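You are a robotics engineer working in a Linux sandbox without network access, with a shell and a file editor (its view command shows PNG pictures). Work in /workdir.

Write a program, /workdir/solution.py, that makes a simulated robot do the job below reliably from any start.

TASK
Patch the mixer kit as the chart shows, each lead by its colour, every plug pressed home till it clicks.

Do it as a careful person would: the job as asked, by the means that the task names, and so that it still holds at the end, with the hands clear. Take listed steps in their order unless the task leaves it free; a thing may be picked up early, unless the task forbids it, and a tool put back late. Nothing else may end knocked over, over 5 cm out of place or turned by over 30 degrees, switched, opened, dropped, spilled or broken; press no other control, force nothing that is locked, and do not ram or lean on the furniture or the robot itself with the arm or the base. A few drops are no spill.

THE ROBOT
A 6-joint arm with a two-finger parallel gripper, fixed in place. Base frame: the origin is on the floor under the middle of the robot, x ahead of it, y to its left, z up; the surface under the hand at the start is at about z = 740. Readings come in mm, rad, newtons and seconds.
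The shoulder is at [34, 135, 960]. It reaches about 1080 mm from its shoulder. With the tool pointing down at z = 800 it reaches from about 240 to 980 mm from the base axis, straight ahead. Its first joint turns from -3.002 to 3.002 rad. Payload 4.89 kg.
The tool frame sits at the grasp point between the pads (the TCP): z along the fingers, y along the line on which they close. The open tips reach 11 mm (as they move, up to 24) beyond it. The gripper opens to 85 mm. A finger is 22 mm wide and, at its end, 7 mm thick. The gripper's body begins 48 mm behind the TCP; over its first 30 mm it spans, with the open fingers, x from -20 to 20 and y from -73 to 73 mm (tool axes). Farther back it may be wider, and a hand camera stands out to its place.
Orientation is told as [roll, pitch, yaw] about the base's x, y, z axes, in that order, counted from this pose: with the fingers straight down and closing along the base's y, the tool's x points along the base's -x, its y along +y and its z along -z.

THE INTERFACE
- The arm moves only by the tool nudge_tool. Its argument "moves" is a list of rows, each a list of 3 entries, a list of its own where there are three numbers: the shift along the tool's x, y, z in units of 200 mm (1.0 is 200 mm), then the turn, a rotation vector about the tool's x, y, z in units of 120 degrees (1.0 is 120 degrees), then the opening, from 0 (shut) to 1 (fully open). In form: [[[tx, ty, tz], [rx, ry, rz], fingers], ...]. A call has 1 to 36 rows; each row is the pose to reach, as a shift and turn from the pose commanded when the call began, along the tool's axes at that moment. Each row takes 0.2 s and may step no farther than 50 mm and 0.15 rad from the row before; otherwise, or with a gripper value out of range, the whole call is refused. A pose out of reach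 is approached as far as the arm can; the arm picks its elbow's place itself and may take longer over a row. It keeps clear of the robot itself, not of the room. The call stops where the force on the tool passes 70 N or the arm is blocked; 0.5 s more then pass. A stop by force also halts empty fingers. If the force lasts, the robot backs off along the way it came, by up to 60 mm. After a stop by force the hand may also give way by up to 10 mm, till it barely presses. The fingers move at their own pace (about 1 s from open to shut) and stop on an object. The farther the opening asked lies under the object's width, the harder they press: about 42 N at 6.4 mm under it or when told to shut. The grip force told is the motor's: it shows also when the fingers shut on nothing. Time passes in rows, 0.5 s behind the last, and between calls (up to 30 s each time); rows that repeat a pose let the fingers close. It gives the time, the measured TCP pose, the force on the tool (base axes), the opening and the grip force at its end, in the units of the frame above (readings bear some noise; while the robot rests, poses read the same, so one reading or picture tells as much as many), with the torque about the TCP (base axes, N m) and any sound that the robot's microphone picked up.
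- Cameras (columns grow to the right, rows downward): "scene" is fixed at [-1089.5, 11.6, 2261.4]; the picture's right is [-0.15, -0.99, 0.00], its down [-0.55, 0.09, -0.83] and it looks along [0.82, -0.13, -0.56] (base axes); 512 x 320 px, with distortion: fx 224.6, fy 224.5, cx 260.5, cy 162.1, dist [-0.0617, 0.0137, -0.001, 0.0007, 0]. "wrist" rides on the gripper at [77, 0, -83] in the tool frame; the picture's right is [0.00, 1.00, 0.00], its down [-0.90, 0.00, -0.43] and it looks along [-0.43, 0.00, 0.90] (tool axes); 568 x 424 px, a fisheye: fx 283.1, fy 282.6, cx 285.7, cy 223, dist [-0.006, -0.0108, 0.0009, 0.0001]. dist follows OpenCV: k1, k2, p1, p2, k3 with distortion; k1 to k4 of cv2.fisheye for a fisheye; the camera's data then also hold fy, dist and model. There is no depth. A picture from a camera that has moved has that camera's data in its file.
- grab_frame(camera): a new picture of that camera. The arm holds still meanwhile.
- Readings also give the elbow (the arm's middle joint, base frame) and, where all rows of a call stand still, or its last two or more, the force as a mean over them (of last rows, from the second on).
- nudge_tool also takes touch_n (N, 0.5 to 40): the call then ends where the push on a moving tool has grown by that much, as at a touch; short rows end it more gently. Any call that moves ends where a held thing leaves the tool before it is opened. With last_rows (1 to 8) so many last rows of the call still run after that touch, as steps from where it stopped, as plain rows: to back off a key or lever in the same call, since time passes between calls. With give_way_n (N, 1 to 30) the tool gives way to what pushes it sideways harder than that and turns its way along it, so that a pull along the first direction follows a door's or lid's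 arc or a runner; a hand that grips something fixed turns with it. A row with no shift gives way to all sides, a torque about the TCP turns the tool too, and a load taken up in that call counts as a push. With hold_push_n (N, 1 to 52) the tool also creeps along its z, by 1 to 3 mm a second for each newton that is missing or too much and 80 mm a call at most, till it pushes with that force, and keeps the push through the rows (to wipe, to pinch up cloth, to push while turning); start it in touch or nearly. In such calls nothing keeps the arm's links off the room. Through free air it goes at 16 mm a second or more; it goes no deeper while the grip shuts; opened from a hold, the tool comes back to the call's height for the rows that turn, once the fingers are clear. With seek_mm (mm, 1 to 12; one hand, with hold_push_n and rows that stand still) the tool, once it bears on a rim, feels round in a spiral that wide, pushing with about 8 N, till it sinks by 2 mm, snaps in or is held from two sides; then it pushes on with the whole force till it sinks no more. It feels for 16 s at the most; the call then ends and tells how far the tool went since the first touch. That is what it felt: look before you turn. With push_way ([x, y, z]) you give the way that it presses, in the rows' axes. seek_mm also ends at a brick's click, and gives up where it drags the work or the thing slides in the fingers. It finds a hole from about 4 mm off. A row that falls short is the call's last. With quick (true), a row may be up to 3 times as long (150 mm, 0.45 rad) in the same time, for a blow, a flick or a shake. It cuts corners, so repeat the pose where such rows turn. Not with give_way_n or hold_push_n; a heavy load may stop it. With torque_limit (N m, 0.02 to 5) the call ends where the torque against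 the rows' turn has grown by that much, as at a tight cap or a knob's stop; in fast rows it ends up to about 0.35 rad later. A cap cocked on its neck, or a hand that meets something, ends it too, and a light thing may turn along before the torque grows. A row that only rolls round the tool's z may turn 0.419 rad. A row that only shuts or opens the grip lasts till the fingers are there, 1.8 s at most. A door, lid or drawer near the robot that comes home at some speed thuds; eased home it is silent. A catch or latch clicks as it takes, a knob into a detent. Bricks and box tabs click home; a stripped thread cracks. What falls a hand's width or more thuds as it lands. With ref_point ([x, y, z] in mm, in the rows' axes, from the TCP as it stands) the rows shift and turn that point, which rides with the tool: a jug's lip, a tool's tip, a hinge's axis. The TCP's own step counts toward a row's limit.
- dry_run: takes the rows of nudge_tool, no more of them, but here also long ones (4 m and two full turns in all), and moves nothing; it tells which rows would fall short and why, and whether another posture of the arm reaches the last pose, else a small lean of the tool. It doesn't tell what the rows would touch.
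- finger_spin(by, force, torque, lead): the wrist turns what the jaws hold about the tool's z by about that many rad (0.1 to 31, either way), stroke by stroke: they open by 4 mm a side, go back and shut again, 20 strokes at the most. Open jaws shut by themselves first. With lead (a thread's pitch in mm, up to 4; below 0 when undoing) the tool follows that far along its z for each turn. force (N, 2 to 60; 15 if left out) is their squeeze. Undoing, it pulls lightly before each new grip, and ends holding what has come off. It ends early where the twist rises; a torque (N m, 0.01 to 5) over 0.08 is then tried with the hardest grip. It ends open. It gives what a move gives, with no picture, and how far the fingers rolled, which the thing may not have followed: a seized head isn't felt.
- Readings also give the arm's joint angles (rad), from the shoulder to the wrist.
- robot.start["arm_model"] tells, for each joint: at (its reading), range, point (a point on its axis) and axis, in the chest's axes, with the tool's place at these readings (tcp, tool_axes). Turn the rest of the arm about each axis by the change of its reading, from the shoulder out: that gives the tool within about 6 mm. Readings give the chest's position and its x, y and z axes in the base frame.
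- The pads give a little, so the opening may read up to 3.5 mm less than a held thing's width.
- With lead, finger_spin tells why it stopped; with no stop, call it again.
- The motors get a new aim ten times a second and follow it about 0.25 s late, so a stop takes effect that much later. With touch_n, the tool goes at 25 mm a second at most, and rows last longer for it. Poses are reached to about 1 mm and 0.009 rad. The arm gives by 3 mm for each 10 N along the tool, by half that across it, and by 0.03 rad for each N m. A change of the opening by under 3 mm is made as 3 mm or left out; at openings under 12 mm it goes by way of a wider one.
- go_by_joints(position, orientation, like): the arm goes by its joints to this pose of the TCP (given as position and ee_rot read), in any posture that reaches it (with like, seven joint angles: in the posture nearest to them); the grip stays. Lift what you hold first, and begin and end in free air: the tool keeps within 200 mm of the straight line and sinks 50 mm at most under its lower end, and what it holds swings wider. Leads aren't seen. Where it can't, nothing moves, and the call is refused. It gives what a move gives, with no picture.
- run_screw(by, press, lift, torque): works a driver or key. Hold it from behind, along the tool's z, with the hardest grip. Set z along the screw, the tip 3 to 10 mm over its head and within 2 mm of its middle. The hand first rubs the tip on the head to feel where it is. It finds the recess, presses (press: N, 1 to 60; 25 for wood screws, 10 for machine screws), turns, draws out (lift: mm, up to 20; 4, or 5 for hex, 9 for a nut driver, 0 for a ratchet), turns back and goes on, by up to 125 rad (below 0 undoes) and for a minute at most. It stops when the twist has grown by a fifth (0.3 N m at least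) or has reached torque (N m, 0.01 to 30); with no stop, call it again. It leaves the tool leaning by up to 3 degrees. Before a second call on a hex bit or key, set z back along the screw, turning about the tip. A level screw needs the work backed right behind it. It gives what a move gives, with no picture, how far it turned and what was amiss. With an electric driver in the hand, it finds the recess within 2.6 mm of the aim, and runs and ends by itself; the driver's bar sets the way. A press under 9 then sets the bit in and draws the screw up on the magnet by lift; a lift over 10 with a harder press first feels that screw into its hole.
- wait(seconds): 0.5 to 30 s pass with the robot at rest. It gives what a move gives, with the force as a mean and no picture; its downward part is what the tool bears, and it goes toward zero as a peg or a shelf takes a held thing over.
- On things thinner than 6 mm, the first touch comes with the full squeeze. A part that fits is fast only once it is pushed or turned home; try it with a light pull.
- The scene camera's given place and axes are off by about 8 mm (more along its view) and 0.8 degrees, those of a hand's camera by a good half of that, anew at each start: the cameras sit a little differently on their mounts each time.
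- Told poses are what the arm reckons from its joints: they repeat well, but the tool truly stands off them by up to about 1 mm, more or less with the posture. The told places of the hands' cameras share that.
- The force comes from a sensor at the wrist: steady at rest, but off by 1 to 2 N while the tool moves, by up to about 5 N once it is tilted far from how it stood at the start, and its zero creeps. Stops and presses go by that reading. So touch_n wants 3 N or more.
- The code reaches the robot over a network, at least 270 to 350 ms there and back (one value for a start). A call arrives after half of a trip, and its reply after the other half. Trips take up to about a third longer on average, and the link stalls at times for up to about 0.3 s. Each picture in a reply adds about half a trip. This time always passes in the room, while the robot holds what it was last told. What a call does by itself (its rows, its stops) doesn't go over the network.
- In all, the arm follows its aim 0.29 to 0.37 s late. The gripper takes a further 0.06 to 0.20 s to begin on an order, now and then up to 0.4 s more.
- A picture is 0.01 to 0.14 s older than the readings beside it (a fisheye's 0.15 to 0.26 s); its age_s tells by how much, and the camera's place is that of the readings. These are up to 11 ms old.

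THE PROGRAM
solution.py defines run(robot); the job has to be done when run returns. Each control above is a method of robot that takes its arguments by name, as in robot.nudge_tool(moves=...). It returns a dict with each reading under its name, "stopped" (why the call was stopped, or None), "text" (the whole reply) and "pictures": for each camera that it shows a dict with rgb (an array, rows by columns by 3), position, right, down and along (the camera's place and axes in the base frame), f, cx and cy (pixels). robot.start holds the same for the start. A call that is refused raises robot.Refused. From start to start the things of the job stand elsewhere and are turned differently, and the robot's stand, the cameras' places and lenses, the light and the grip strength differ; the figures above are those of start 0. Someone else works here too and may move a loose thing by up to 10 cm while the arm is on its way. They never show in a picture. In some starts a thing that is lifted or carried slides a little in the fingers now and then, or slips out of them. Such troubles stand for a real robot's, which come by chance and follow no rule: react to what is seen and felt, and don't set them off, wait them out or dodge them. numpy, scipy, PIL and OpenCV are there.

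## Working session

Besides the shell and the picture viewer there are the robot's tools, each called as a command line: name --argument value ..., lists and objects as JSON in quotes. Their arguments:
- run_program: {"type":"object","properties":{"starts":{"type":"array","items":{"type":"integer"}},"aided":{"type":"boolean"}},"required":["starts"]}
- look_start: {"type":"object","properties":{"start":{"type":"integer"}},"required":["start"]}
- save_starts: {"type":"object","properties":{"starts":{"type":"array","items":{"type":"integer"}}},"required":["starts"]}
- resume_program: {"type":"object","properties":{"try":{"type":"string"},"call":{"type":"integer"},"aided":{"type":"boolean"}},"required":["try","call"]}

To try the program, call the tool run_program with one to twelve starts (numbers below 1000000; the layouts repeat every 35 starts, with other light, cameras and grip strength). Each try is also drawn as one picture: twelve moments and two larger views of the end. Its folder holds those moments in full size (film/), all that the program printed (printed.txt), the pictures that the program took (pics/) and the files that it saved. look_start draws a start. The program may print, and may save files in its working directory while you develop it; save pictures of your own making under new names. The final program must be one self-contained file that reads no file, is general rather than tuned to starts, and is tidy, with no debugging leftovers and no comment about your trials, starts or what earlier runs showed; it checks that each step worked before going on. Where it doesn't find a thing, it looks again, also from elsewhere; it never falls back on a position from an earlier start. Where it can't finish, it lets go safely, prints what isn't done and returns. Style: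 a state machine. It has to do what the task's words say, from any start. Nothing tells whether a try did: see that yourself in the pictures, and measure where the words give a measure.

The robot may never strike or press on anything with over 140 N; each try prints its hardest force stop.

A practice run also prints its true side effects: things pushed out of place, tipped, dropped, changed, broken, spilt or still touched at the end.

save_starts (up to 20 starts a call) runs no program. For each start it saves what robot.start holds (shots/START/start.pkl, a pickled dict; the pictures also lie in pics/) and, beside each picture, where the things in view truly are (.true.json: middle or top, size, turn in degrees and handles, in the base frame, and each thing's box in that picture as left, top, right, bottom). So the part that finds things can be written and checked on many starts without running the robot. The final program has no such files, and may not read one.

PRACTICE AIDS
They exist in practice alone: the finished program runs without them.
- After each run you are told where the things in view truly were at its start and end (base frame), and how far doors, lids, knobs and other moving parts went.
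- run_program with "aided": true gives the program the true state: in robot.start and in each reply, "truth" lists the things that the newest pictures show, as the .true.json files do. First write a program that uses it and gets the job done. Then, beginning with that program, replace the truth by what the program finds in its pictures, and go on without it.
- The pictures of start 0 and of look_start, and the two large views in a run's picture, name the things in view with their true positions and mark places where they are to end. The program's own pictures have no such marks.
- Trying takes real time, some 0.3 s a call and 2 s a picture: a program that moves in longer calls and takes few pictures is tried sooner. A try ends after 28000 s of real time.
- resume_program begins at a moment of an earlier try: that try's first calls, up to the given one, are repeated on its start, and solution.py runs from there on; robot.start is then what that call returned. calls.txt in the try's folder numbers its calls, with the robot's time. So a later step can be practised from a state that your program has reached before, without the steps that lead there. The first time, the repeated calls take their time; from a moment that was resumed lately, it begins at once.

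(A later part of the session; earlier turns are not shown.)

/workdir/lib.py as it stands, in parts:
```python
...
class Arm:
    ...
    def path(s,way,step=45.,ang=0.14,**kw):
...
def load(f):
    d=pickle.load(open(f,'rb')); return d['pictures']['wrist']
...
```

run_program --starts '[59,60,61,63,64,65,66,68,69,80,97,102]'

```text
start 59: the program ran to its end; ended at 918 s after 462 calls; force stops 0; side effects: none; picture: runs/039_start59/film.png
truly, at the start (base frame, mm): red lead middle [257.0, 696.0, 743.0]; red plug middle [318.0, 595.0, 747.0], turned -139.0 degrees; red plug middle [351.0, 624.0, 747.0], turned -139.0 degrees; yellow lead middle [345.0, 768.0, 743.0]; yellow plug middle [447.0, 707.0, 747.0], turned -111.0 degrees; yellow plug middle [462.0, 748.0, 747.0], turned -111.0 degrees; blue lead middle [147.0, 550.0, 743.0]; blue plug middle [248.0, 489.0, 747.0], turned -110.0 degrees; blue plug middle [264.0, 530.0, 747.0], turned -110.0 degrees; black lead middle [868.0, 131.0, 744.0]; black plug middle [773.0, 202.0, 746.0], turned 43.0 degrees; black plug middle [801.0, 227.0, 746.0], turned 48.0 degrees; green lead middle [820.0, 105.0, 744.0]; green plug middle [700.0, 113.0, 746.0], turned 75.0 degrees; green plug middle [709.0, 151.0, 746.0], turned 78.0 degrees
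truly, at the end (base frame, mm): red lead middle [483.0, 452.0, 819.0]; red plug middle [381.0, 460.0, 795.0], turned 43.0 degrees; red plug middle [545.0, 471.0, 807.0], turned -135.0 degrees; yellow lead middle [527.0, 476.0, 820.0]; yellow plug middle [438.0, 404.0, 795.0], turned 146.0 degrees; yellow plug middle [581.0, 434.0, 807.0], turned 68.0 degrees; blue lead middle [534.0, 433.0, 826.0]; blue plug middle [494.0, 347.0, 795.0], turned 140.0 degrees; blue plug middle [508.0, 508.0, 807.0], turned -129.0 degrees; black lead middle [605.0, 321.0, 891.0]; black plug middle [555.0, 287.0, 796.0], turned 137.0 degrees; black plug middle [622.0, 393.0, 808.0], turned -45.0 degrees; green lead middle [606.0, 268.0, 828.0]; green plug middle [616.0, 226.0, 794.0], turned 135.0 degrees; green plug middle [663.0, 352.0, 806.0], turned 135.0 degrees; patch chart middle [771.0, 584.0, 873.0], turned -44.0 degrees

start 60: the program ran to its end; ended at 776 s after 399 calls; force stops 0; side effects: none; picture: runs/039_start60/film.png
truly, at the start (base frame, mm): red lead middle [190.0, 795.0, 743.0]; red plug middle [267.0, 705.0, 747.0], turned -129.0 degrees; red plug middle [295.0, 739.0, 747.0], turned -129.0 degrees; yellow lead middle [380.0, 842.0, 743.0]; blue lead middle [89.0, 568.0, 743.0]; blue plug middle [182.0, 494.0, 747.0], turned -118.0 degrees; blue plug middle [203.0, 533.0, 747.0], turned -118.0 degrees; black lead middle [830.0, 234.0, 743.0]; black plug middle [723.0, 286.0, 746.0], turned 53.0 degrees; black plug middle [750.0, 322.0, 746.0], turned 53.0 degrees; green lead middle [636.0, 145.0, 743.0]; green plug middle [523.0, 187.0, 746.0], turned 59.0 degrees; green plug middle [546.0, 224.0, 746.0], turned 59.0 degrees
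truly, at the end (base frame, mm): red lead middle [449.0, 566.0, 808.0]; red plug middle [346.0, 567.0, 795.0], turned 51.0 degrees; red plug middle [510.0, 576.0, 807.0], turned -147.0 degrees; yellow lead middle [496.0, 515.0, 810.0]; yellow plug middle [402.0, 510.0, 795.0], turned 46.0 degrees; yellow plug middle [546.0, 540.0, 807.0], turned -140.0 degrees; blue lead middle [505.0, 545.0, 838.0]; blue plug middle [473.0, 614.0, 807.0], turned -146.0 degrees; blue plug middle [459.0, 453.0, 795.0], turned 135.0 degrees; black lead middle [529.0, 502.0, 820.0]; black plug middle [520.0, 392.0, 796.0], turned 136.0 degrees; black plug middle [587.0, 499.0, 808.0], turned -44.0 degrees; green lead middle [644.0, 439.0, 831.0]; green plug middle [628.0, 458.0, 806.0], turned 135.0 degrees; green plug middle [581.0, 332.0, 794.0], turned 135.0 degrees; patch chart middle [750.0, 620.0, 873.0], turned -56.0 degrees

start 61: the program ran to its end; ended at 753 s after 375 calls; force stops 0; side effects: none; picture: runs/039_start61/film.png
truly, at the start (base frame, mm): red lead middle [213.0, 683.0, 743.0]; red plug middle [294.0, 596.0, 747.0], turned -127.0 degrees; red plug middle [320.0, 631.0, 747.0], turned -127.0 degrees; yellow lead middle [344.0, 762.0, 743.0]; yellow plug middle [435.0, 686.0, 747.0], turned -119.0 degrees; yellow plug middle [457.0, 725.0, 747.0], turned -119.0 degrees; blue lead middle [156.0, 546.0, 743.0]; blue plug middle [265.0, 498.0, 747.0], turned -103.0 degrees; blue plug middle [275.0, 541.0, 747.0], turned -103.0 degrees; black lead middle [921.0, 193.0, 743.0]; black plug middle [818.0, 253.0, 746.0], turned 49.0 degrees; black plug middle [847.0, 286.0, 746.0], turned 49.0 degrees; green lead middle [763.0, 35.0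, 743.0]; green plug middle [681.0, 123.0, 746.0], turned 33.0 degrees; green plug middle [718.0, 146.0, 746.0], turned 33.0 degrees
truly, at the end (base frame, mm): red lead middle [486.0, 457.0, 806.0]; red plug middle [381.0, 460.0, 795.0], turned 46.0 degrees; red plug middle [545.0, 471.0, 807.0], turned -136.0 degrees; yellow lead middle [539.0, 405.0, 808.0]; yellow plug middle [438.0, 404.0, 795.0], turned 45.0 degrees; yellow plug middle [582.0, 434.0, 807.0], turned -141.0 degrees; blue lead middle [532.0, 433.0, 827.0]; blue plug middle [494.0, 347.0, 795.0], turned 135.0 degrees; blue plug middle [508.0, 508.0, 807.0], turned -136.0 degrees; black lead middle [615.0, 344.0, 837.0]; black plug middle [554.0, 286.0, 796.0], turned 135.0 degrees; black plug middle [622.0, 393.0, 808.0], turned 135.0 degrees; green lead middle [679.0, 284.0, 817.0]; green plug middle [616.0, 226.0, 794.0], turned 134.0 degrees; green plug middle [663.0, 352.0, 806.0], turned -45.0 degrees; patch chart middle [804.0, 568.0, 873.0], turned -41.0 degrees

start 63: the program ran to its end; ended at 700 s after 365 calls; force stops 0; side effects: none; picture: runs/039_start63/film.png
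truly, at the start (base frame, mm): red lead middle [237.0, 738.0, 743.0]; red plug middle [311.0, 645.0, 747.0], turned -131.0 degrees; red plug middle [340.0, 678.0, 747.0], turned -131.0 degrees; yellow lead middle [374.0, 834.0, 743.0]; yellow plug middle [462.0, 754.0, 747.0], turned -121.0 degrees; yellow plug middle [485.0, 791.0, 747.0], turned -122.0 degrees; blue lead middle [171.0, 699.0, 743.0]; blue plug middle [239.0, 602.0, 747.0], turned -134.0 degrees; blue plug middle [270.0, 634.0, 747.0], turned -134.0 degrees; black lead middle [900.0, 249.0, 743.0]; black plug middle [798.0, 308.0, 746.0], turned 70.0 degrees; green lead middle [685.0, 57.0, 743.0]; green plug middle [619.0, 158.0, 746.0], turned 22.0 degrees; green plug middle [660.0, 175.0, 746.0], turned 22.0 degrees; patch chart middle [739.0, 651.0, 873.0], turned -56.0 degrees
truly, at the end (base frame, mm): red lead middle [488.0, 528.0, 812.0]; red plug middle [381.0, 531.0, 795.0], turned 46.0 degrees; red plug middle [545.0, 541.0, 807.0], turned -140.0 degrees; yellow lead middle [538.0, 478.0, 809.0]; yellow plug middle [438.0, 475.0, 795.0], turned 46.0 degrees; yellow plug middle [581.0, 505.0, 807.0], turned -178.0 degrees; blue lead middle [533.0, 511.0, 839.0]; blue plug middle [509.0, 578.0, 807.0], turned -141.0 degrees; blue plug middle [494.0, 419.0, 795.0], turned 143.0 degrees; black lead middle [559.0, 464.0, 828.0]; black plug middle [555.0, 357.0, 796.0], turned 136.0 degrees; black plug middle [622.0, 464.0, 808.0], turned -44.0 degrees; green lead middle [694.0, 348.0, 830.0]; green plug middle [663.0, 423.0, 806.0], turned 135.0 degrees; green plug middle [616.0, 297.0, 794.0], turned 134.0 degrees; patch chart middle [739.0, 651.0, 873.0], turned -56.0 degrees

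start 64: the program ran to its end; ended at 711 s after 347 calls; force stops 0; side effects: none; picture: runs/039_start64/film.png
truly, at the start (base frame, mm): red lead middle [193.0, 726.0, 743.0]; red plug middle [273.0, 638.0, 747.0], turned -127.0 degrees; red plug middle [299.0, 673.0, 747.0], turned -127.0 degrees; yellow lead middle [281.0, 798.0, 743.0]; yellow plug middle [350.0, 701.0, 747.0], turned -134.0 degrees; yellow plug middle [380.0, 733.0, 747.0], turned -134.0 degrees; blue lead middle [136.0, 507.0, 743.0]; blue plug middle [191.0, 402.0, 747.0], turned -142.0 degrees; blue plug middle [226.0, 429.0, 747.0], turned -142.0 degrees; black lead middle [855.0, 175.0, 743.0]; black plug middle [803.0, 282.0, 746.0], turned 15.0 degrees; black plug middle [845.0, 294.0, 746.0], turned 15.0 degrees; green lead middle [704.0, 89.0, 743.0]; green plug middle [583.0, 91.0, 746.0], turned 78.0 degrees; green plug middle [592.0, 134.0, 746.0], turned 78.0 degrees
truly, at the end (base frame, mm): red lead middle [451.0, 492.0, 806.0]; red plug middle [346.0, 496.0, 795.0], turned 47.0 degrees; yellow lead middle [524.0, 434.0, 833.0]; yellow plug middle [402.0, 439.0, 795.0], turned 47.0 degrees; yellow plug middle [546.0, 469.0, 807.0], turned 32.0 degrees; blue lead middle [494.0, 480.0, 833.0]; blue plug middle [472.0, 543.0, 807.0], turned -139.0 degrees; blue plug middle [459.0, 383.0, 795.0], turned 135.0 degrees; black lead middle [586.0, 379.0, 838.0]; black plug middle [520.0, 322.0, 796.0], turned 134.0 degrees; black plug middle [587.0, 430.0, 808.0], turned 135.0 degrees; green lead middle [655.0, 315.0, 826.0]; green plug middle [628.0, 387.0, 806.0], turned 135.0 degrees; green plug middle [581.0, 261.0, 794.0], turned 134.0 degrees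; patch chart middle [631.0, 684.0, 873.0], turned -39.0 degrees

start 65: the program ran to its end; ended at 766 s after 372 calls; force stops 0; side effects: none; picture: runs/039_start65/film.png
truly, at the start (base frame, mm): red lead middle [603.0, 361.0, 743.0]; red plug middle [587.0, 243.0, 747.0], turned -177.0 degrees; red plug middle [631.0, 246.0, 747.0], turned -177.0 degrees; yellow lead middle [774.0, 363.0, 743.0]; yellow plug middle [707.0, 264.0, 747.0], turned 156.0 degrees; yellow plug middle [748.0, 247.0, 747.0], turned 156.0 degrees; blue lead middle [513.0, 367.0, 743.0]; blue plug middle [491.0, 251.0, 747.0], turned 180.0 degrees; blue plug middle [535.0, 251.0, 747.0], turned 180.0 degrees; black lead middle [614.0, -473.0, 744.0]; black plug middle [626.0, -356.0, 746.0], turned -13.0 degrees; black plug middle [661.0, -365.0, 746.0], turned -16.0 degrees; green lead middle [553.0, -519.0, 744.0]; green plug middle [524.0, -396.0, 746.0], turned 7.0 degrees; green plug middle [563.0, -406.0, 747.0], turned 10.0 degrees; patch chart middle [889.0, -56.0, 873.0], turned -91.0 degrees
truly, at the end (base frame, mm): red lead middle [614.0, 29.0, 807.0]; red plug middle [545.0, 106.0, 795.0], turned 1.0 degrees; red plug middle [668.0, -3.0, 807.0], turned 169.0 degrees; yellow lead middle [616.0, -45.0, 808.0]; yellow plug middle [545.0, 26.0, 795.0], turned 4.0 degrees; yellow plug middle [668.0, -55.0, 807.0], turned 171.0 degrees; blue lead middle [641.0, -25.0, 829.0]; blue plug middle [668.0, 50.0, 807.0], turned 174.0 degrees; blue plug middle [545.0, -54.0, 795.0], turned 89.0 degrees; black lead middle [617.0, -175.0, 840.0]; black plug middle [546.0, -140.0, 796.0], turned -90.0 degrees; black plug middle [668.0, -112.0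, 808.0], turned 90.0 degrees; green lead middle [583.0, -199.0, 823.0]; green plug middle [545.0, -226.0, 794.0], turned 90.0 degrees; green plug middle [668.0, -170.0, 807.0], turned -91.0 degrees; patch chart middle [889.0, -56.0, 873.0], turned -91.0 degrees

start 66: the program ran to its end; ended at 863 s after 409 calls; force stops 0; side effects: none; picture: runs/039_start66/film.png
truly, at the start (base frame, mm): red lead middle [573.0, 338.0, 746.0]; red plug middle [588.0, 228.0, 748.0], turned -1.0 degrees; red plug middle [618.0, 229.0, 747.0], turned 27.0 degrees; yellow lead middle [720.0, 379.0, 743.0]; yellow plug middle [681.0, 266.0, 747.0], turned 171.0 degrees; yellow plug middle [724.0, 260.0, 747.0], turned 171.0 degrees; blue lead middle [547.0, 387.0, 744.0]; blue plug middle [497.0, 279.0, 747.0], turned 164.0 degrees; blue plug middle [522.0, 274.0, 747.0], turned 159.0 degrees; black lead middle [792.0, -455.0, 743.0]; black plug middle [738.0, -349.0, 746.0], turned 16.0 degrees; black plug middle [781.0, -337.0, 746.0], turned 16.0 degrees; green lead middle [484.0, -401.0, 743.0]; green plug middle [400.0, -315.0, 746.0], turned 34.0 degrees; green plug middle [436.0, -290.0, 746.0], turned 34.0 degrees
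truly, at the end (base frame, mm): red lead middle [636.0, 38.0, 822.0]; red plug middle [545.0, 106.0, 795.0], turned 158.0 degrees; red plug middle [668.0, -3.0, 807.0], turned 41.0 degrees; yellow lead middle [619.0, -43.0, 808.0]; yellow plug middle [545.0, 25.0, 795.0], turned 5.0 degrees; yellow plug middle [668.0, -55.0, 807.0], turned 171.0 degrees; blue lead middle [636.0, -10.0, 830.0]; blue plug middle [546.0, -54.0, 795.0], turned -92.0 degrees; blue plug middle [669.0, 50.0, 808.0], turned -18.0 degrees; black lead middle [649.0, -145.0, 833.0]; black plug middle [545.0, -140.0, 796.0], turned 90.0 degrees; black plug middle [668.0, -112.0, 808.0], turned 90.0 degrees; green lead middle [636.0, -241.0, 827.0]; green plug middle [668.0, -171.0, 806.0], turned 90.0 degrees; green plug middle [545.0, -226.0, 794.0], turned 90.0 degrees; patch chart middle [886.0, 42.0, 873.0], turned -92.0 degrees

start 68: the program ran to its end; ended at 875 s after 436 calls; force stops 0; side effects: none; picture: runs/039_start68/film.png
truly, at the start (base frame, mm): red lead middle [298.0, 645.0, 743.0]; red plug middle [396.0, 579.0, 747.0], turned -113.0 degrees; red plug middle [414.0, 620.0, 747.0], turned -113.0 degrees; yellow lead middle [485.0, 803.0, 743.0]; yellow plug middle [529.0, 693.0, 747.0], turned -147.0 degrees; yellow plug middle [566.0, 716.0, 747.0], turned -147.0 degrees; blue lead middle [279.0, 507.0, 743.0]; blue plug middle [301.0, 391.0, 747.0], turned -159.0 degrees; blue plug middle [342.0, 407.0, 747.0], turned -159.0 degrees; green lead middle [794.0, 55.0, 743.0]; green plug middle [675.0, 73.0, 746.0], turned 71.0 degrees; green plug middle [689.0, 115.0, 746.0], turned 71.0 degrees
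truly, at the end (base frame, mm): red lead middle [581.0, 453.0, 834.0]; red plug middle [452.0, 460.0, 795.0], turned 39.0 degrees; red plug middle [616.0, 471.0, 807.0], turned 64.0 degrees; yellow lead middle [608.0, 390.0, 815.0]; yellow plug middle [652.0, 434.0, 807.0], turned -77.0 degrees; yellow plug middle [509.0, 404.0, 795.0], turned 37.0 degrees; blue lead middle [587.0, 414.0, 819.0]; blue plug middle [565.0, 348.0, 795.0], turned -51.0 degrees; blue plug middle [578.0, 508.0, 807.0], turned 50.0 degrees; black lead middle [706.0, 347.0, 837.0]; black plug middle [626.0, 287.0, 796.0], turned 135.0 degrees; black plug middle [693.0, 394.0, 808.0], turned 135.0 degrees; green lead middle [753.0, 325.0, 833.0]; green plug middle [734.0, 352.0, 806.0], turned 135.0 degrees; green plug middle [687.0, 226.0, 794.0], turned 135.0 degrees; patch chart middle [827.0, 590.0, 873.0], turned -51.0 degrees

start 69: the program ran to its end; ended at 728 s after 370 calls; force stops 0; side effects: none; picture: runs/039_start69/film.png
truly, at the start (base frame, mm): red lead middle [321.0, 761.0, 743.0]; red plug middle [340.0, 644.0, 747.0], turned -160.0 degrees; red plug middle [381.0, 659.0, 747.0], turned -160.0 degrees; yellow lead middle [413.0, 858.0, 743.0]; yellow plug middle [461.0, 749.0, 747.0], turned -145.0 degrees; yellow plug middle [497.0, 774.0, 747.0], turned -146.0 degrees; blue lead middle [211.0, 431.0, 743.0]; blue plug middle [319.0, 381.0, 747.0], turned -105.0 degrees; blue plug middle [330.0, 423.0, 747.0], turned -105.0 degrees; black lead middle [942.0, 195.0, 743.0]; black plug middle [828.0, 228.0, 746.0], turned 63.0 degrees; black plug middle [848.0, 267.0, 746.0], turned 63.0 degrees; green lead middle [713.0, 106.0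, 743.0]; green plug middle [592.0, 108.0, 746.0], turned 78.0 degrees; green plug middle [601.0, 151.0, 746.0], turned 78.0 degrees
truly, at the end (base frame, mm): red lead middle [518.0, 491.0, 808.0]; red plug middle [417.0, 496.0, 795.0], turned 47.0 degrees; red plug middle [580.0, 506.0, 807.0], turned -136.0 degrees; yellow lead middle [592.0, 430.0, 835.0]; yellow plug middle [473.0, 439.0, 795.0], turned 55.0 degrees; yellow plug middle [617.0, 469.0, 807.0], turned 48.0 degrees; blue lead middle [571.0, 475.0, 839.0]; blue plug middle [543.0, 543.0, 807.0], turned -149.0 degrees; blue plug middle [530.0, 383.0, 795.0], turned 135.0 degrees; black lead middle [601.0, 430.0, 827.0]; black plug middle [590.0, 322.0, 796.0], turned 136.0 degrees; black plug middle [658.0, 429.0, 808.0], turned -44.0 degrees; green lead middle [725.0, 317.0, 824.0]; green plug middle [699.0, 387.0, 806.0], turned 135.0 degrees; green plug middle [652.0, 261.0, 794.0], turned 135.0 degrees; patch chart middle [765.0, 589.0, 873.0], turned -48.0 degrees

start 80: the program ran to its end; ended at 890 s after 439 calls; force stops 0; side effects: none; picture: runs/039_start80/film.png
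truly, at the start (base frame, mm): red lead middle [293.0, 804.0, 743.0]; red plug middle [344.0, 698.0, 747.0], turned -145.0 degrees; yellow lead middle [339.0, 867.0, 743.0]; yellow plug middle [426.0, 786.0, 747.0], turned -121.0 degrees; yellow plug middle [449.0, 823.0, 747.0], turned -121.0 degrees; blue lead middle [219.0, 610.0, 743.0]; blue plug middle [271.0, 504.0, 747.0], turned -143.0 degrees; blue plug middle [306.0, 530.0, 747.0], turned -143.0 degrees
truly, at the end (base frame, mm): red lead middle [521.0, 564.0, 807.0]; red plug middle [417.0, 566.0, 795.0], turned 48.0 degrees; red plug middle [581.0, 577.0, 807.0], turned -144.0 degrees; yellow lead middle [571.0, 484.0, 824.0]; yellow plug middle [473.0, 510.0, 795.0], turned 39.0 degrees; yellow plug middle [617.0, 540.0, 807.0], turned 168.0 degrees; blue lead middle [562.0, 534.0, 830.0]; blue plug middle [543.0, 614.0, 807.0], turned -152.0 degrees; blue plug middle [530.0, 453.0, 795.0], turned 135.0 degrees; black lead middle [675.0, 444.0, 843.0]; black plug middle [590.0, 393.0, 796.0], turned 135.0 degrees; black plug middle [658.0, 499.0, 808.0], turned 135.0 degrees; green lead middle [715.0, 437.0, 831.0]; green plug middle [699.0, 458.0, 806.0], turned 135.0 degrees; green plug middle [651.0, 332.0, 794.0], turned 135.0 degrees; patch chart middle [742.0, 743.0, 873.0], turned -37.0 degrees

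start 97: the program ran to its end; ended at 991 s after 490 calls; force stops 0; side effects: none; picture: runs/039_start97/film.png
truly, at the start (base frame, mm): red lead middle [358.0, 725.0, 743.0]; red plug middle [422.0, 625.0, 747.0], turned -137.0 degrees; red plug middle [454.0, 655.0, 747.0], turned -137.0 degrees; yellow lead middle [457.0, 834.0, 743.0]; yellow plug middle [478.0, 716.0, 747.0], turned -159.0 degrees; blue lead middle [248.0, 634.0, 743.0]; blue plug middle [339.0, 559.0, 747.0], turned -119.0 degrees; blue plug middle [361.0, 598.0, 747.0], turned -119.0 degrees; black lead middle [1016.0, 220.0, 743.0]; black plug middle [908.0, 269.0, 746.0], turned 55.0 degrees; black plug middle [933.0, 305.0, 746.0], turned 55.0 degrees
truly, at the end (base frame, mm): red lead middle [590.0, 479.0, 831.0]; red plug middle [487.0, 496.0, 795.0], turned 47.0 degrees; red plug middle [651.0, 506.0, 807.0], turned -149.0 degrees; yellow lead middle [644.0, 503.0, 820.0]; yellow plug middle [687.0, 470.0, 807.0], turned -50.0 degrees; yellow plug middle [544.0, 439.0, 795.0], turned 51.0 degrees; blue lead middle [642.0, 463.0, 837.0]; blue plug middle [600.0, 383.0, 795.0], turned 137.0 degrees; blue plug middle [614.0, 543.0, 807.0], turned -139.0 degrees; black lead middle [674.0, 431.0, 828.0]; black plug middle [661.0, 322.0, 796.0], turned -44.0 degrees; black plug middle [728.0, 429.0, 808.0], turned -44.0 degrees; green lead middle [797.0, 316.0, 826.0]; green plug middle [770.0, 387.0, 806.0], turned 135.0 degrees; green plug middle [722.0, 261.0, 794.0], turned 135.0 degrees; patch chart middle [839.0, 576.0, 873.0], turned -44.0 degrees

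start 102: the program ran to its end; ended at 736 s after 379 calls; force stops 0; side effects: none; picture: runs/039_start102/film.png
truly, at the start (base frame, mm): red lead middle [338.0, 789.0, 743.0]; red plug middle [423.0, 706.0, 747.0], turned -124.0 degrees; red plug middle [448.0, 743.0, 747.0], turned -124.0 degrees; yellow lead middle [444.0, 887.0, 743.0]; yellow plug middle [525.0, 799.0, 747.0], turned -127.0 degrees; blue lead middle [238.0, 689.0, 743.0]; blue plug middle [345.0, 637.0, 747.0], turned -106.0 degrees; blue plug middle [357.0, 679.0, 747.0], turned -106.0 degrees; black lead middle [978.0, 273.0, 743.0]; green lead middle [897.0, 110.0, 743.0]; green plug middle [822.0, 204.0, 746.0], turned 28.0 degrees; green plug middle [861.0, 225.0, 746.0], turned 28.0 degrees
truly, at the end (base frame, mm): red lead middle [592.0, 537.0, 835.0]; red plug middle [487.0, 567.0, 795.0], turned 49.0 degrees; red plug middle [651.0, 577.0, 807.0], turned 121.0 degrees; yellow lead middle [657.0, 534.0, 831.0]; yellow plug middle [544.0, 510.0, 795.0], turned 96.0 degrees; yellow plug middle [687.0, 540.0, 807.0], turned 179.0 degrees; blue lead middle [644.0, 535.0, 848.0]; blue plug middle [600.0, 453.0, 795.0], turned 135.0 degrees; blue plug middle [614.0, 614.0, 807.0], turned -151.0 degrees; black lead middle [679.0, 501.0, 830.0]; black plug middle [661.0, 393.0, 796.0], turned 136.0 degrees; black plug middle [729.0, 499.0, 808.0], turned -45.0 degrees; green lead middle [779.0, 439.0, 833.0]; green plug middle [722.0, 332.0, 794.0], turned 135.0 degrees; green plug middle [769.0, 458.0, 806.0], turned 135.0 degrees; patch chart middle [881.0, 683.0, 873.0], turned -42.0 degrees
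```

```bash
cd /workdir && md5sum solution.py final_038.py && ls runs/039_start64 && ls runs/039_start64/film && ls runs/039_start64/pics | tail -8 && cat runs/039_start64/printed.txt | tail -30
```

```text
dae7f12e4c139b335b2fc5428861ee97  solution.py
dae7f12e4c139b335b2fc5428861ee97  final_038.py
calls.txt
film
film.png
pics
printed.txt
solution.py
00_0s.png
01_24s.png
02_61s.png
03_83s.png
04_111s.png
05_149s.png
06_222s.png
07_283s.png
08_355s.png
09_446s.png
10_612s.png
11_711s.png
376_wrist.json
376_wrist.png
378_wrist.json
378_wrist.png
390_wrist.json
390_wrist.png
393_wrist.json
393_wrist.png
```

View /workdir/runs/039_start64/film.png

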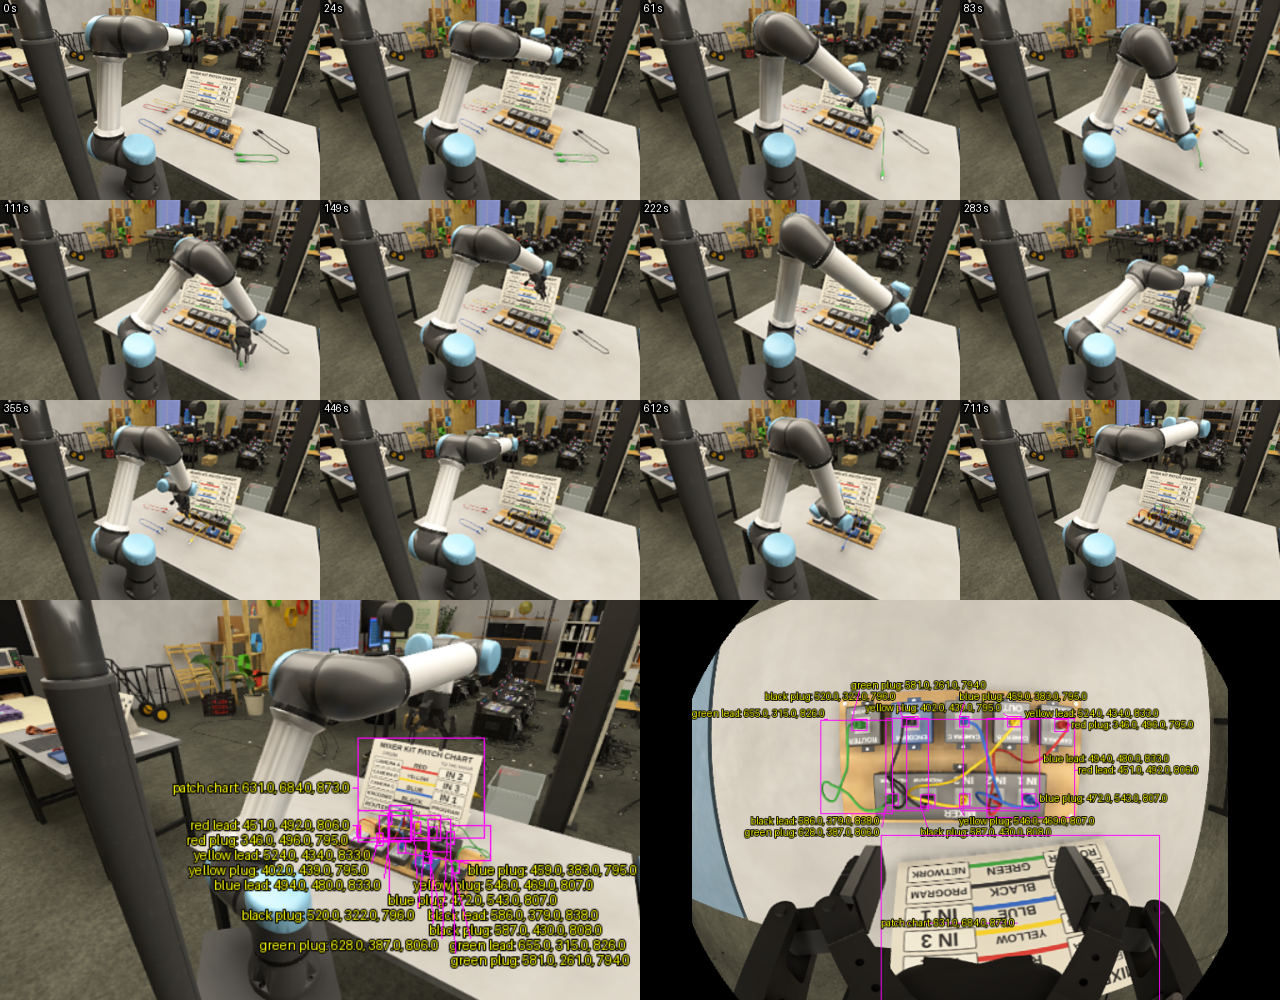

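```bash
cd /workdir && python3 - <<'E'
import cv2, json, numpy as np, glob, os
d='runs/039_start64/pics/'
fs=sorted(glob.glob(d+'*_wrist.png'))[-6:]
P=np.array([509.,506.,807.])
tiles=[]
for f in fs:
    j=json.load(open(f[:-4]+'.json'))
    im=cv2.imread(f)
    R=np.array([j['right'],j['down'],j['along']]); p=R@(P-np.array(j['position']))
    fx=j.get('f',j.get('fx')); fy=j.get('fy',fx)
    K=np.array([[fx,0,j['cx']],[0,fy,j['cy']],[0,0,1.]])
    uv=cv2.fisheye.distortPoints((p[:2]/p[2]).reshape(1,1,2),K,np.array(j['dist'],float))[0,0]
    print(os.path.basename(f),uv.round(1),np.round(j['position']))
    u,v=int(uv[0]),int(uv[1])
    pad=cv2.copyMakeBorder(im,200,200,200,200,cv2.BORDER_CONSTANT)
    u=min(max(u,-100),660); v=min(max(v,-100),520)
    c=pad[v+200-55:v+200+55,u+200-70:u+200+70]
    c=cv2.resize(c,None,fx=4,fy=4,interpolation=cv2.INTER_CUBIC)
    cv2.putText(c,os.path.basename(f),(5,20),0,0.6,(255,0,255),2)
    tiles.append(c)
cv2.imwrite('check64.png',np.vstack([np.hstack(tiles[:3]),np.hstack(tiles[3:])]))
E
tail -45 runs/039_start64/calls.txt | cut -c1-220
```

```text
367_wrist.png [586.3 152.3] [342. 292. 952.]
370_wrist.png [471.2 582. ] [424. 226. 904.]
376_wrist.png [282.2 238.5] [381. 638. 861.]
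378_wrist.png [283.6 264.3] [370. 650. 846.]
390_wrist.png [327.6 199.5] [ 398.  323. 1106.]
393_wrist.png [289.  211.1] [ 286.  484. 1106.]
303 619.7 s nudge_tool
304 622.2 s nudge_tool
305 624.8 s nudge_tool
306 627.4 s nudge_tool
307 629.4 s nudge_tool
308 630.5 s nudge_tool
309 631.7 s nudge_tool
310 633.2 s nudge_tool
311 641.4 s nudge_tool
312 641.9 s dry_run
313 644.0 s nudge_tool
314 644.4 s grab_frame
315 645.4 s dry_run
316 648.5 s nudge_tool
317 648.9 s grab_frame
318 649.4 s dry_run
319 654.6 s nudge_tool
320 654.9 s grab_frame
321 655.7 s dry_run
322 661.0 s nudge_tool
323 661.3 s grab_frame
324 663.6 s nudge_tool
325 665.5 s nudge_tool
326 665.9 s dry_run
327 673.5 s nudge_tool
328 674.7 s nudge_tool
329 675.0 s grab_frame
330 677.2 s nudge_tool
331 677.6 s grab_frame
332 679.7 s nudge_tool
333 682.1 s nudge_tool
334 684.7 s nudge_tool
335 687.4 s nudge_tool
336 689.4 s nudge_tool
337 690.6 s nudge_tool
338 692.1 s nudge_tool
339 699.9 s nudge_tool
340 700.2 s dry_run
341 703.8 s nudge_tool
342 704.2 s grab_frame
343 704.8 s dry_run
344 707.1 s nudge_tool
345 707.7 s grab_frame
346 708.2 s dry_run
347 710.6 s nudge_tool
```

View /workdir/check64.png

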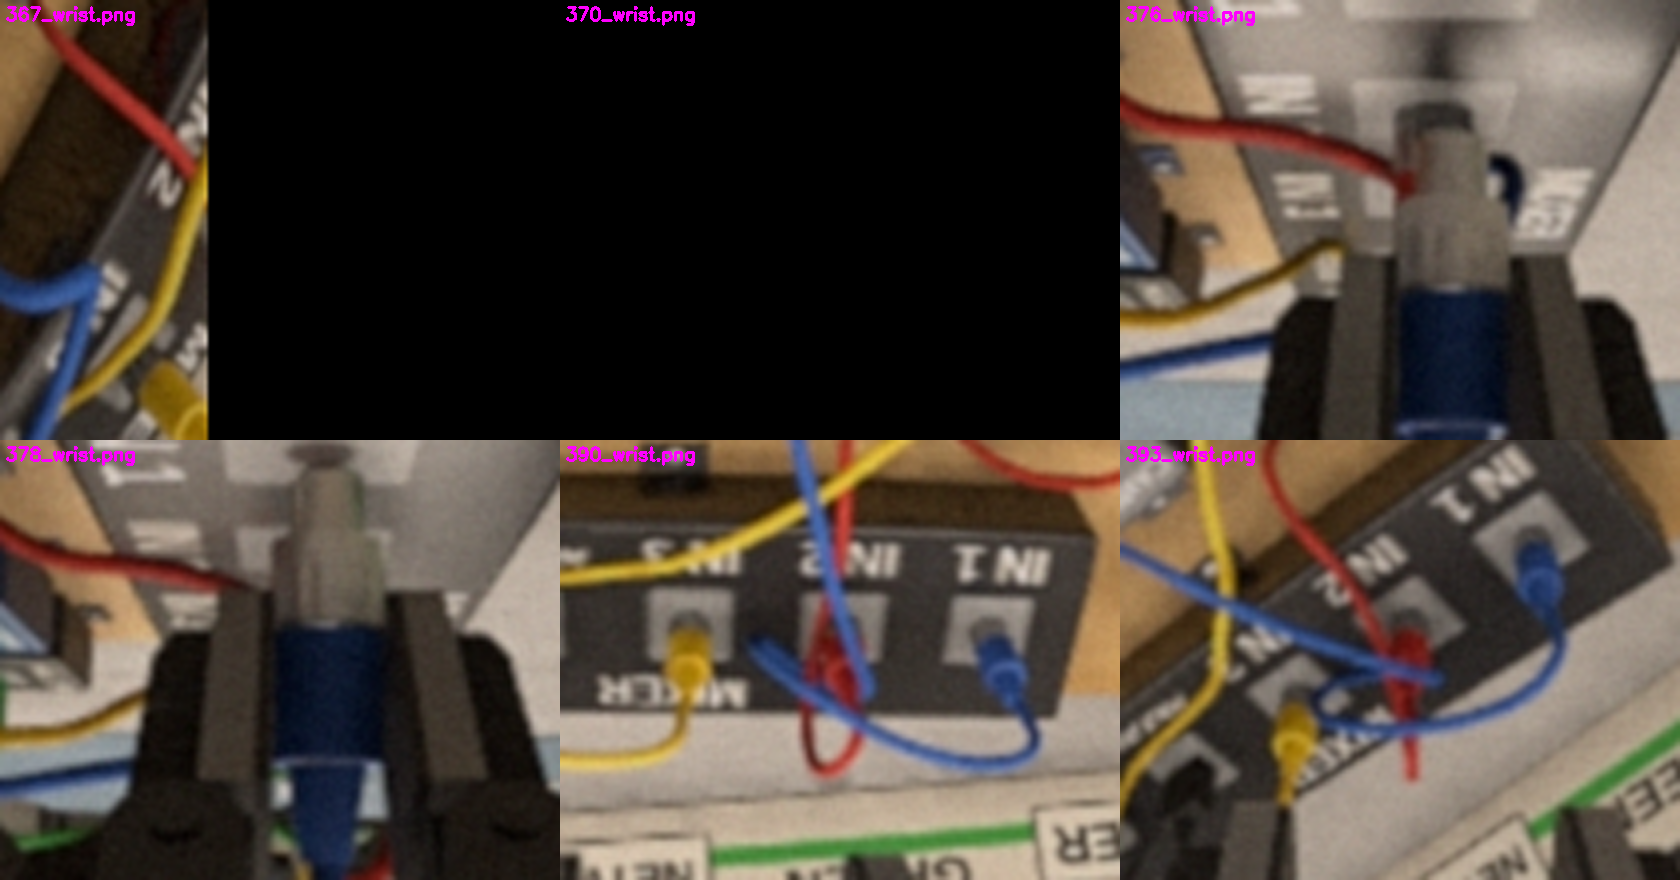

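```bash
cd /workdir && wc -l solution.py && grep -n "^class \|^def \|    def " solution.py | sed -n 1,220p; for d in runs/038_* runs/039_*; do echo "$d calls=$(wc -l < $d/calls.txt) t=$(tail -1 $d/calls.txt | awk '{print $2}') printed=$(wc -c < $d/printed.txt)"; done
```

```text
1929 solution.py
32:def unit(v):
37:def heading(angle):
41:def bearing(v):
45:def wrap(angle):
49:def cross(a, b):
53:def turn(rotvec):
57:def rotvec_of(R):
61:def nearest_rotation(M):
66:def at_height(p, z):
70:def count_near(point, places, reach=15.0):
74:def tool_pose(reply):
89:def arm_plane(p, z):
97:def wrist_roll(p, R):
102:def joints_for(p, R, passing=False):
120:def pose_of(joints):
131:def between(start, end, pivot=np.zeros(3), step=40.0, angle=0.13):
150:def by_joints(start, end):
163:def halfway(start, end):
174:def viewing_pose(target, distance, lens_side, slant=0.0):
188:class View:
191:    def __init__(self, picture, pose, gap, mount=np.zeros(6)):
200:    def remount(self, mount):
205:    def _stretch(self, theta):
209:    def project(self, points):
215:    def rays(self, pixels):
223:    def on_level(self, pixels, z):
227:    def shows(self, points):
238:    def sample(self, points, image=None):
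244:    def balanced(self):
254:def grid(centre, right, down, half_width, half_height, pitch):
261:def peak_of(score):
265:    def vertex(line, i):
294:class Kit:
295:    def __init__(self, pose):
301:    def world(self, local):
304:    def local(self, points):
307:    def socket(self, name):
310:    def middle(self):
314:def board_outline(view):
333:def socket_pattern(kind, offsets):
342:def match_pattern(patch, pattern):
347:def find_socket(view, kit, name, reach):
359:def sight_sockets(views, kit, reach):
364:def fit_kit(sightings, kit, mount):
368:    def misses(x):
380:def recognise_kit(view):
405:def ramp(x, low, high):
409:def likeness(view, colour):
438:class Chart:
439:    def __init__(self, x, y, yaw, table):
444:    def at(self, across, up):
448:def colour_bar(view, colour, kit):
464:def locate_chart(view, kit):
474:        def misses(x):
487:def last_sign_scores(view, chart, side, row, signs):
503:def read_routes(views, chart, colours):
533:def ring(x, radius):
538:def coloured_parts(kind):
550:class Plug:
551:    def __init__(self, colour, face, angles):
563:    def along(self, x):
566:    def world(self, local):
570:def plug_stencils(kind):
592:def spot_plugs(view, colour, kit, centre, reach, level=0.0, hidden=None):
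617:def distinct(found):
625:def outline_marks(view, image, plug, reach):
656:def fit_plug(views, plug, firmness):
664:    def moved(x):
672:        def misses(x):
683:def fit_any_roll(views, plug):
693:def level_by_parallax(plug, view, others):
704:def settled(plug, table):
725:def hand_spheres(gap):
739:def arm_spheres(pose, joints):
751:def placed(spheres, pose):
755:def gap_between(a, b):
762:def plug_spheres(plug):
770:def plug_litter(plugs):
774:def cable_litter(views, plug, table):
792:class Room:
795:    def __init__(self, kit):
799:    def block_gaps(self, points, blocks=BLOCKS):
805:    def chart_gaps(self, points):
816:    def clearance(self, pose, gap, canopy=False, passing=False):
830:    def seat(self, socket, colour):
834:    def unseat(self, socket):
838:    def _stand_columns(self):
843:    def support(self, point):
849:    def in_sight(self, eye, points):
853:    def mask(self, view, colour):
889:class Grasp:
895:    def __init__(self, plug, tilt, play=8.0, aside=0.0, turned=False, back=None, roll=0.0, rise=0.0):
911:    def above(self, height):
915:    def onto(self, plug):
919:    def taken_at(self, pose):
923:    def after(self, slip):
929:    def tip(self, pose):
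932:    def holding(self, face, way, top):
937:    def over(self, mouth, side, height):
941:    def showing(self, mouth, side, height):
950:def backed_off(pose, distance):
954:def raised(pose, height):
958:def lifted(pose, level):
962:def roomiest_grasp(room, plug, litter, tilt, turned=False, back=None, stretch=0.0):
980:def plugging_side(room, grasp, socket, veer=0.0):
997:def plan_plugging(room, plug, litter, socket):
1008:def moving_grasps(room, plug, litter, failures):
1026:def landing_places(room, colour, socket, neighbours):
1039:def laying_places(room, plug, socket, neighbours):
1052:def plan_laying(room, grasps, neighbours, socket, tether):
1075:def cross_edges(plug):
1085:def row_contrasts(view, colour):
1099:def slipped(point, slide, lift, pivot):
1106:def find_slip(views, grasp):
1137:def find_mouth(view, kit, socket, side):
1148:def plug_stands(view, kit, socket, colour):
1163:class Hand:
1166:    def __init__(self, robot):
1174:    def pose(self):
1178:    def force(self):
1182:    def width(self):
1185:    def rows(self, poses):
1196:    def can_follow(self, poses):
1200:    def can_reach(self, pose):
1205:    def follow(self, poses, gap=None, **options):
1217:    def go(self, *goals, gap=None, step=40.0, **options):
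1223:    def shift(self, by, **options):
1227:    def grip(self, gap):
1230:    def press_down(self, force, shifts=np.zeros((8, 3)), **options):
1235:    def ease(self):
1241:    def look(self):
1254:class Pilot:
1257:    def __init__(self, robot):
1269:    def front(self):
1273:    def tether(self):
1278:    def holding(self):
1282:    def has_plug(self):
1286:    def clear_path(self, goals, open_air=()):
1304:    def follow(self, poses):
1309:    def follow_first(self, ways):
1317:    def travel(self, goal, gap):
1331:    def bring(self, goal):
1341:    def arch(self, pose, height):
1357:    def swing(self, goal):
1365:    def hang_ways(self, spot, way, top):
1378:    def tow(self, hover):
1402:    def look_at(self, target, distance, sides, slant):
1410:    def side_view(self, plug, side):
1457:class Job(Pilot):
1460:    def __init__(self, robot):
1478:    def depth(self):
1482:    def loose_plugs(self, view, centre, reach):
1490:    def plan(self, plug, neighbours, cables=NO_SPHERES):
1504:    def find_kit(self):
1527:    def calibrate(self):
1540:    def find_chart(self):
1551:    def read_chart(self):
1565:    def next_plug(self):
1578:    def inspect(self):
1593:    def search(self):
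1619:    def measure(self):
1638:    def unplug(self):
1656:    def pick_up(self):
1678:    def close_fingers(self):
1696:    def fumble(self):
1701:    def put_back(self):
1709:    def lay_down(self):
1730:    def let_go(self):
1740:    def carry(self):
1753:    def aim(self):
1776:    def enter(self):
1786:    def feel(self):
1798:    def snagged(self):
1812:    def sweep(self):
1822:    def missed(self):
1830:    def press_home(self):
1856:    def regrip(self):
1866:    def withdraw(self):
1874:    def release(self):
1888:    def recover(self):
1897:    def give_up(self):
1904:    def finish(self):
1910:    def report(self):
1922:def run(robot):
runs/038_start47 calls=380 t=770.9 printed=0
runs/038_start48 calls=402 t=792.9 printed=0
runs/038_start49 calls=412 t=817.2 printed=0
runs/038_start50 calls=531 t=1091.9 printed=0
runs/038_start51 calls=378 t=776.0 printed=0
runs/038_start52 calls=378 t=756.7 printed=0
runs/038_start53 calls=490 t=922.7 printed=0
runs/038_start54 calls=510 t=1078.1 printed=0
runs/038_start55 calls=358 t=697.5 printed=0
runs/038_start56 calls=354 t=706.4 printed=0
runs/038_start57 calls=440 t=869.3 printed=0
runs/038_start58 calls=345 t=674.3 printed=0
runs/039_start102 calls=379 t=736.1 printed=0
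runs/039_start59 calls=462 t=917.7 printed=0
runs/039_start60 calls=399 t=776.3 printed=0
runs/039_start61 calls=375 t=753.2 printed=0
runs/039_start63 calls=365 t=700.1 printed=0
runs/039_start64 calls=347 t=710.6 printed=0
runs/039_start65 calls=372 t=766.3 printed=0
runs/039_start66 calls=409 t=863.1 printed=0
runs/039_start68 calls=436 t=874.7 printed=0
runs/039_start69 calls=370 t=727.6 printed=0
runs/039_start80 calls=439 t=889.7 printed=0
runs/039_start97 calls=490 t=990.9 printed=0
```

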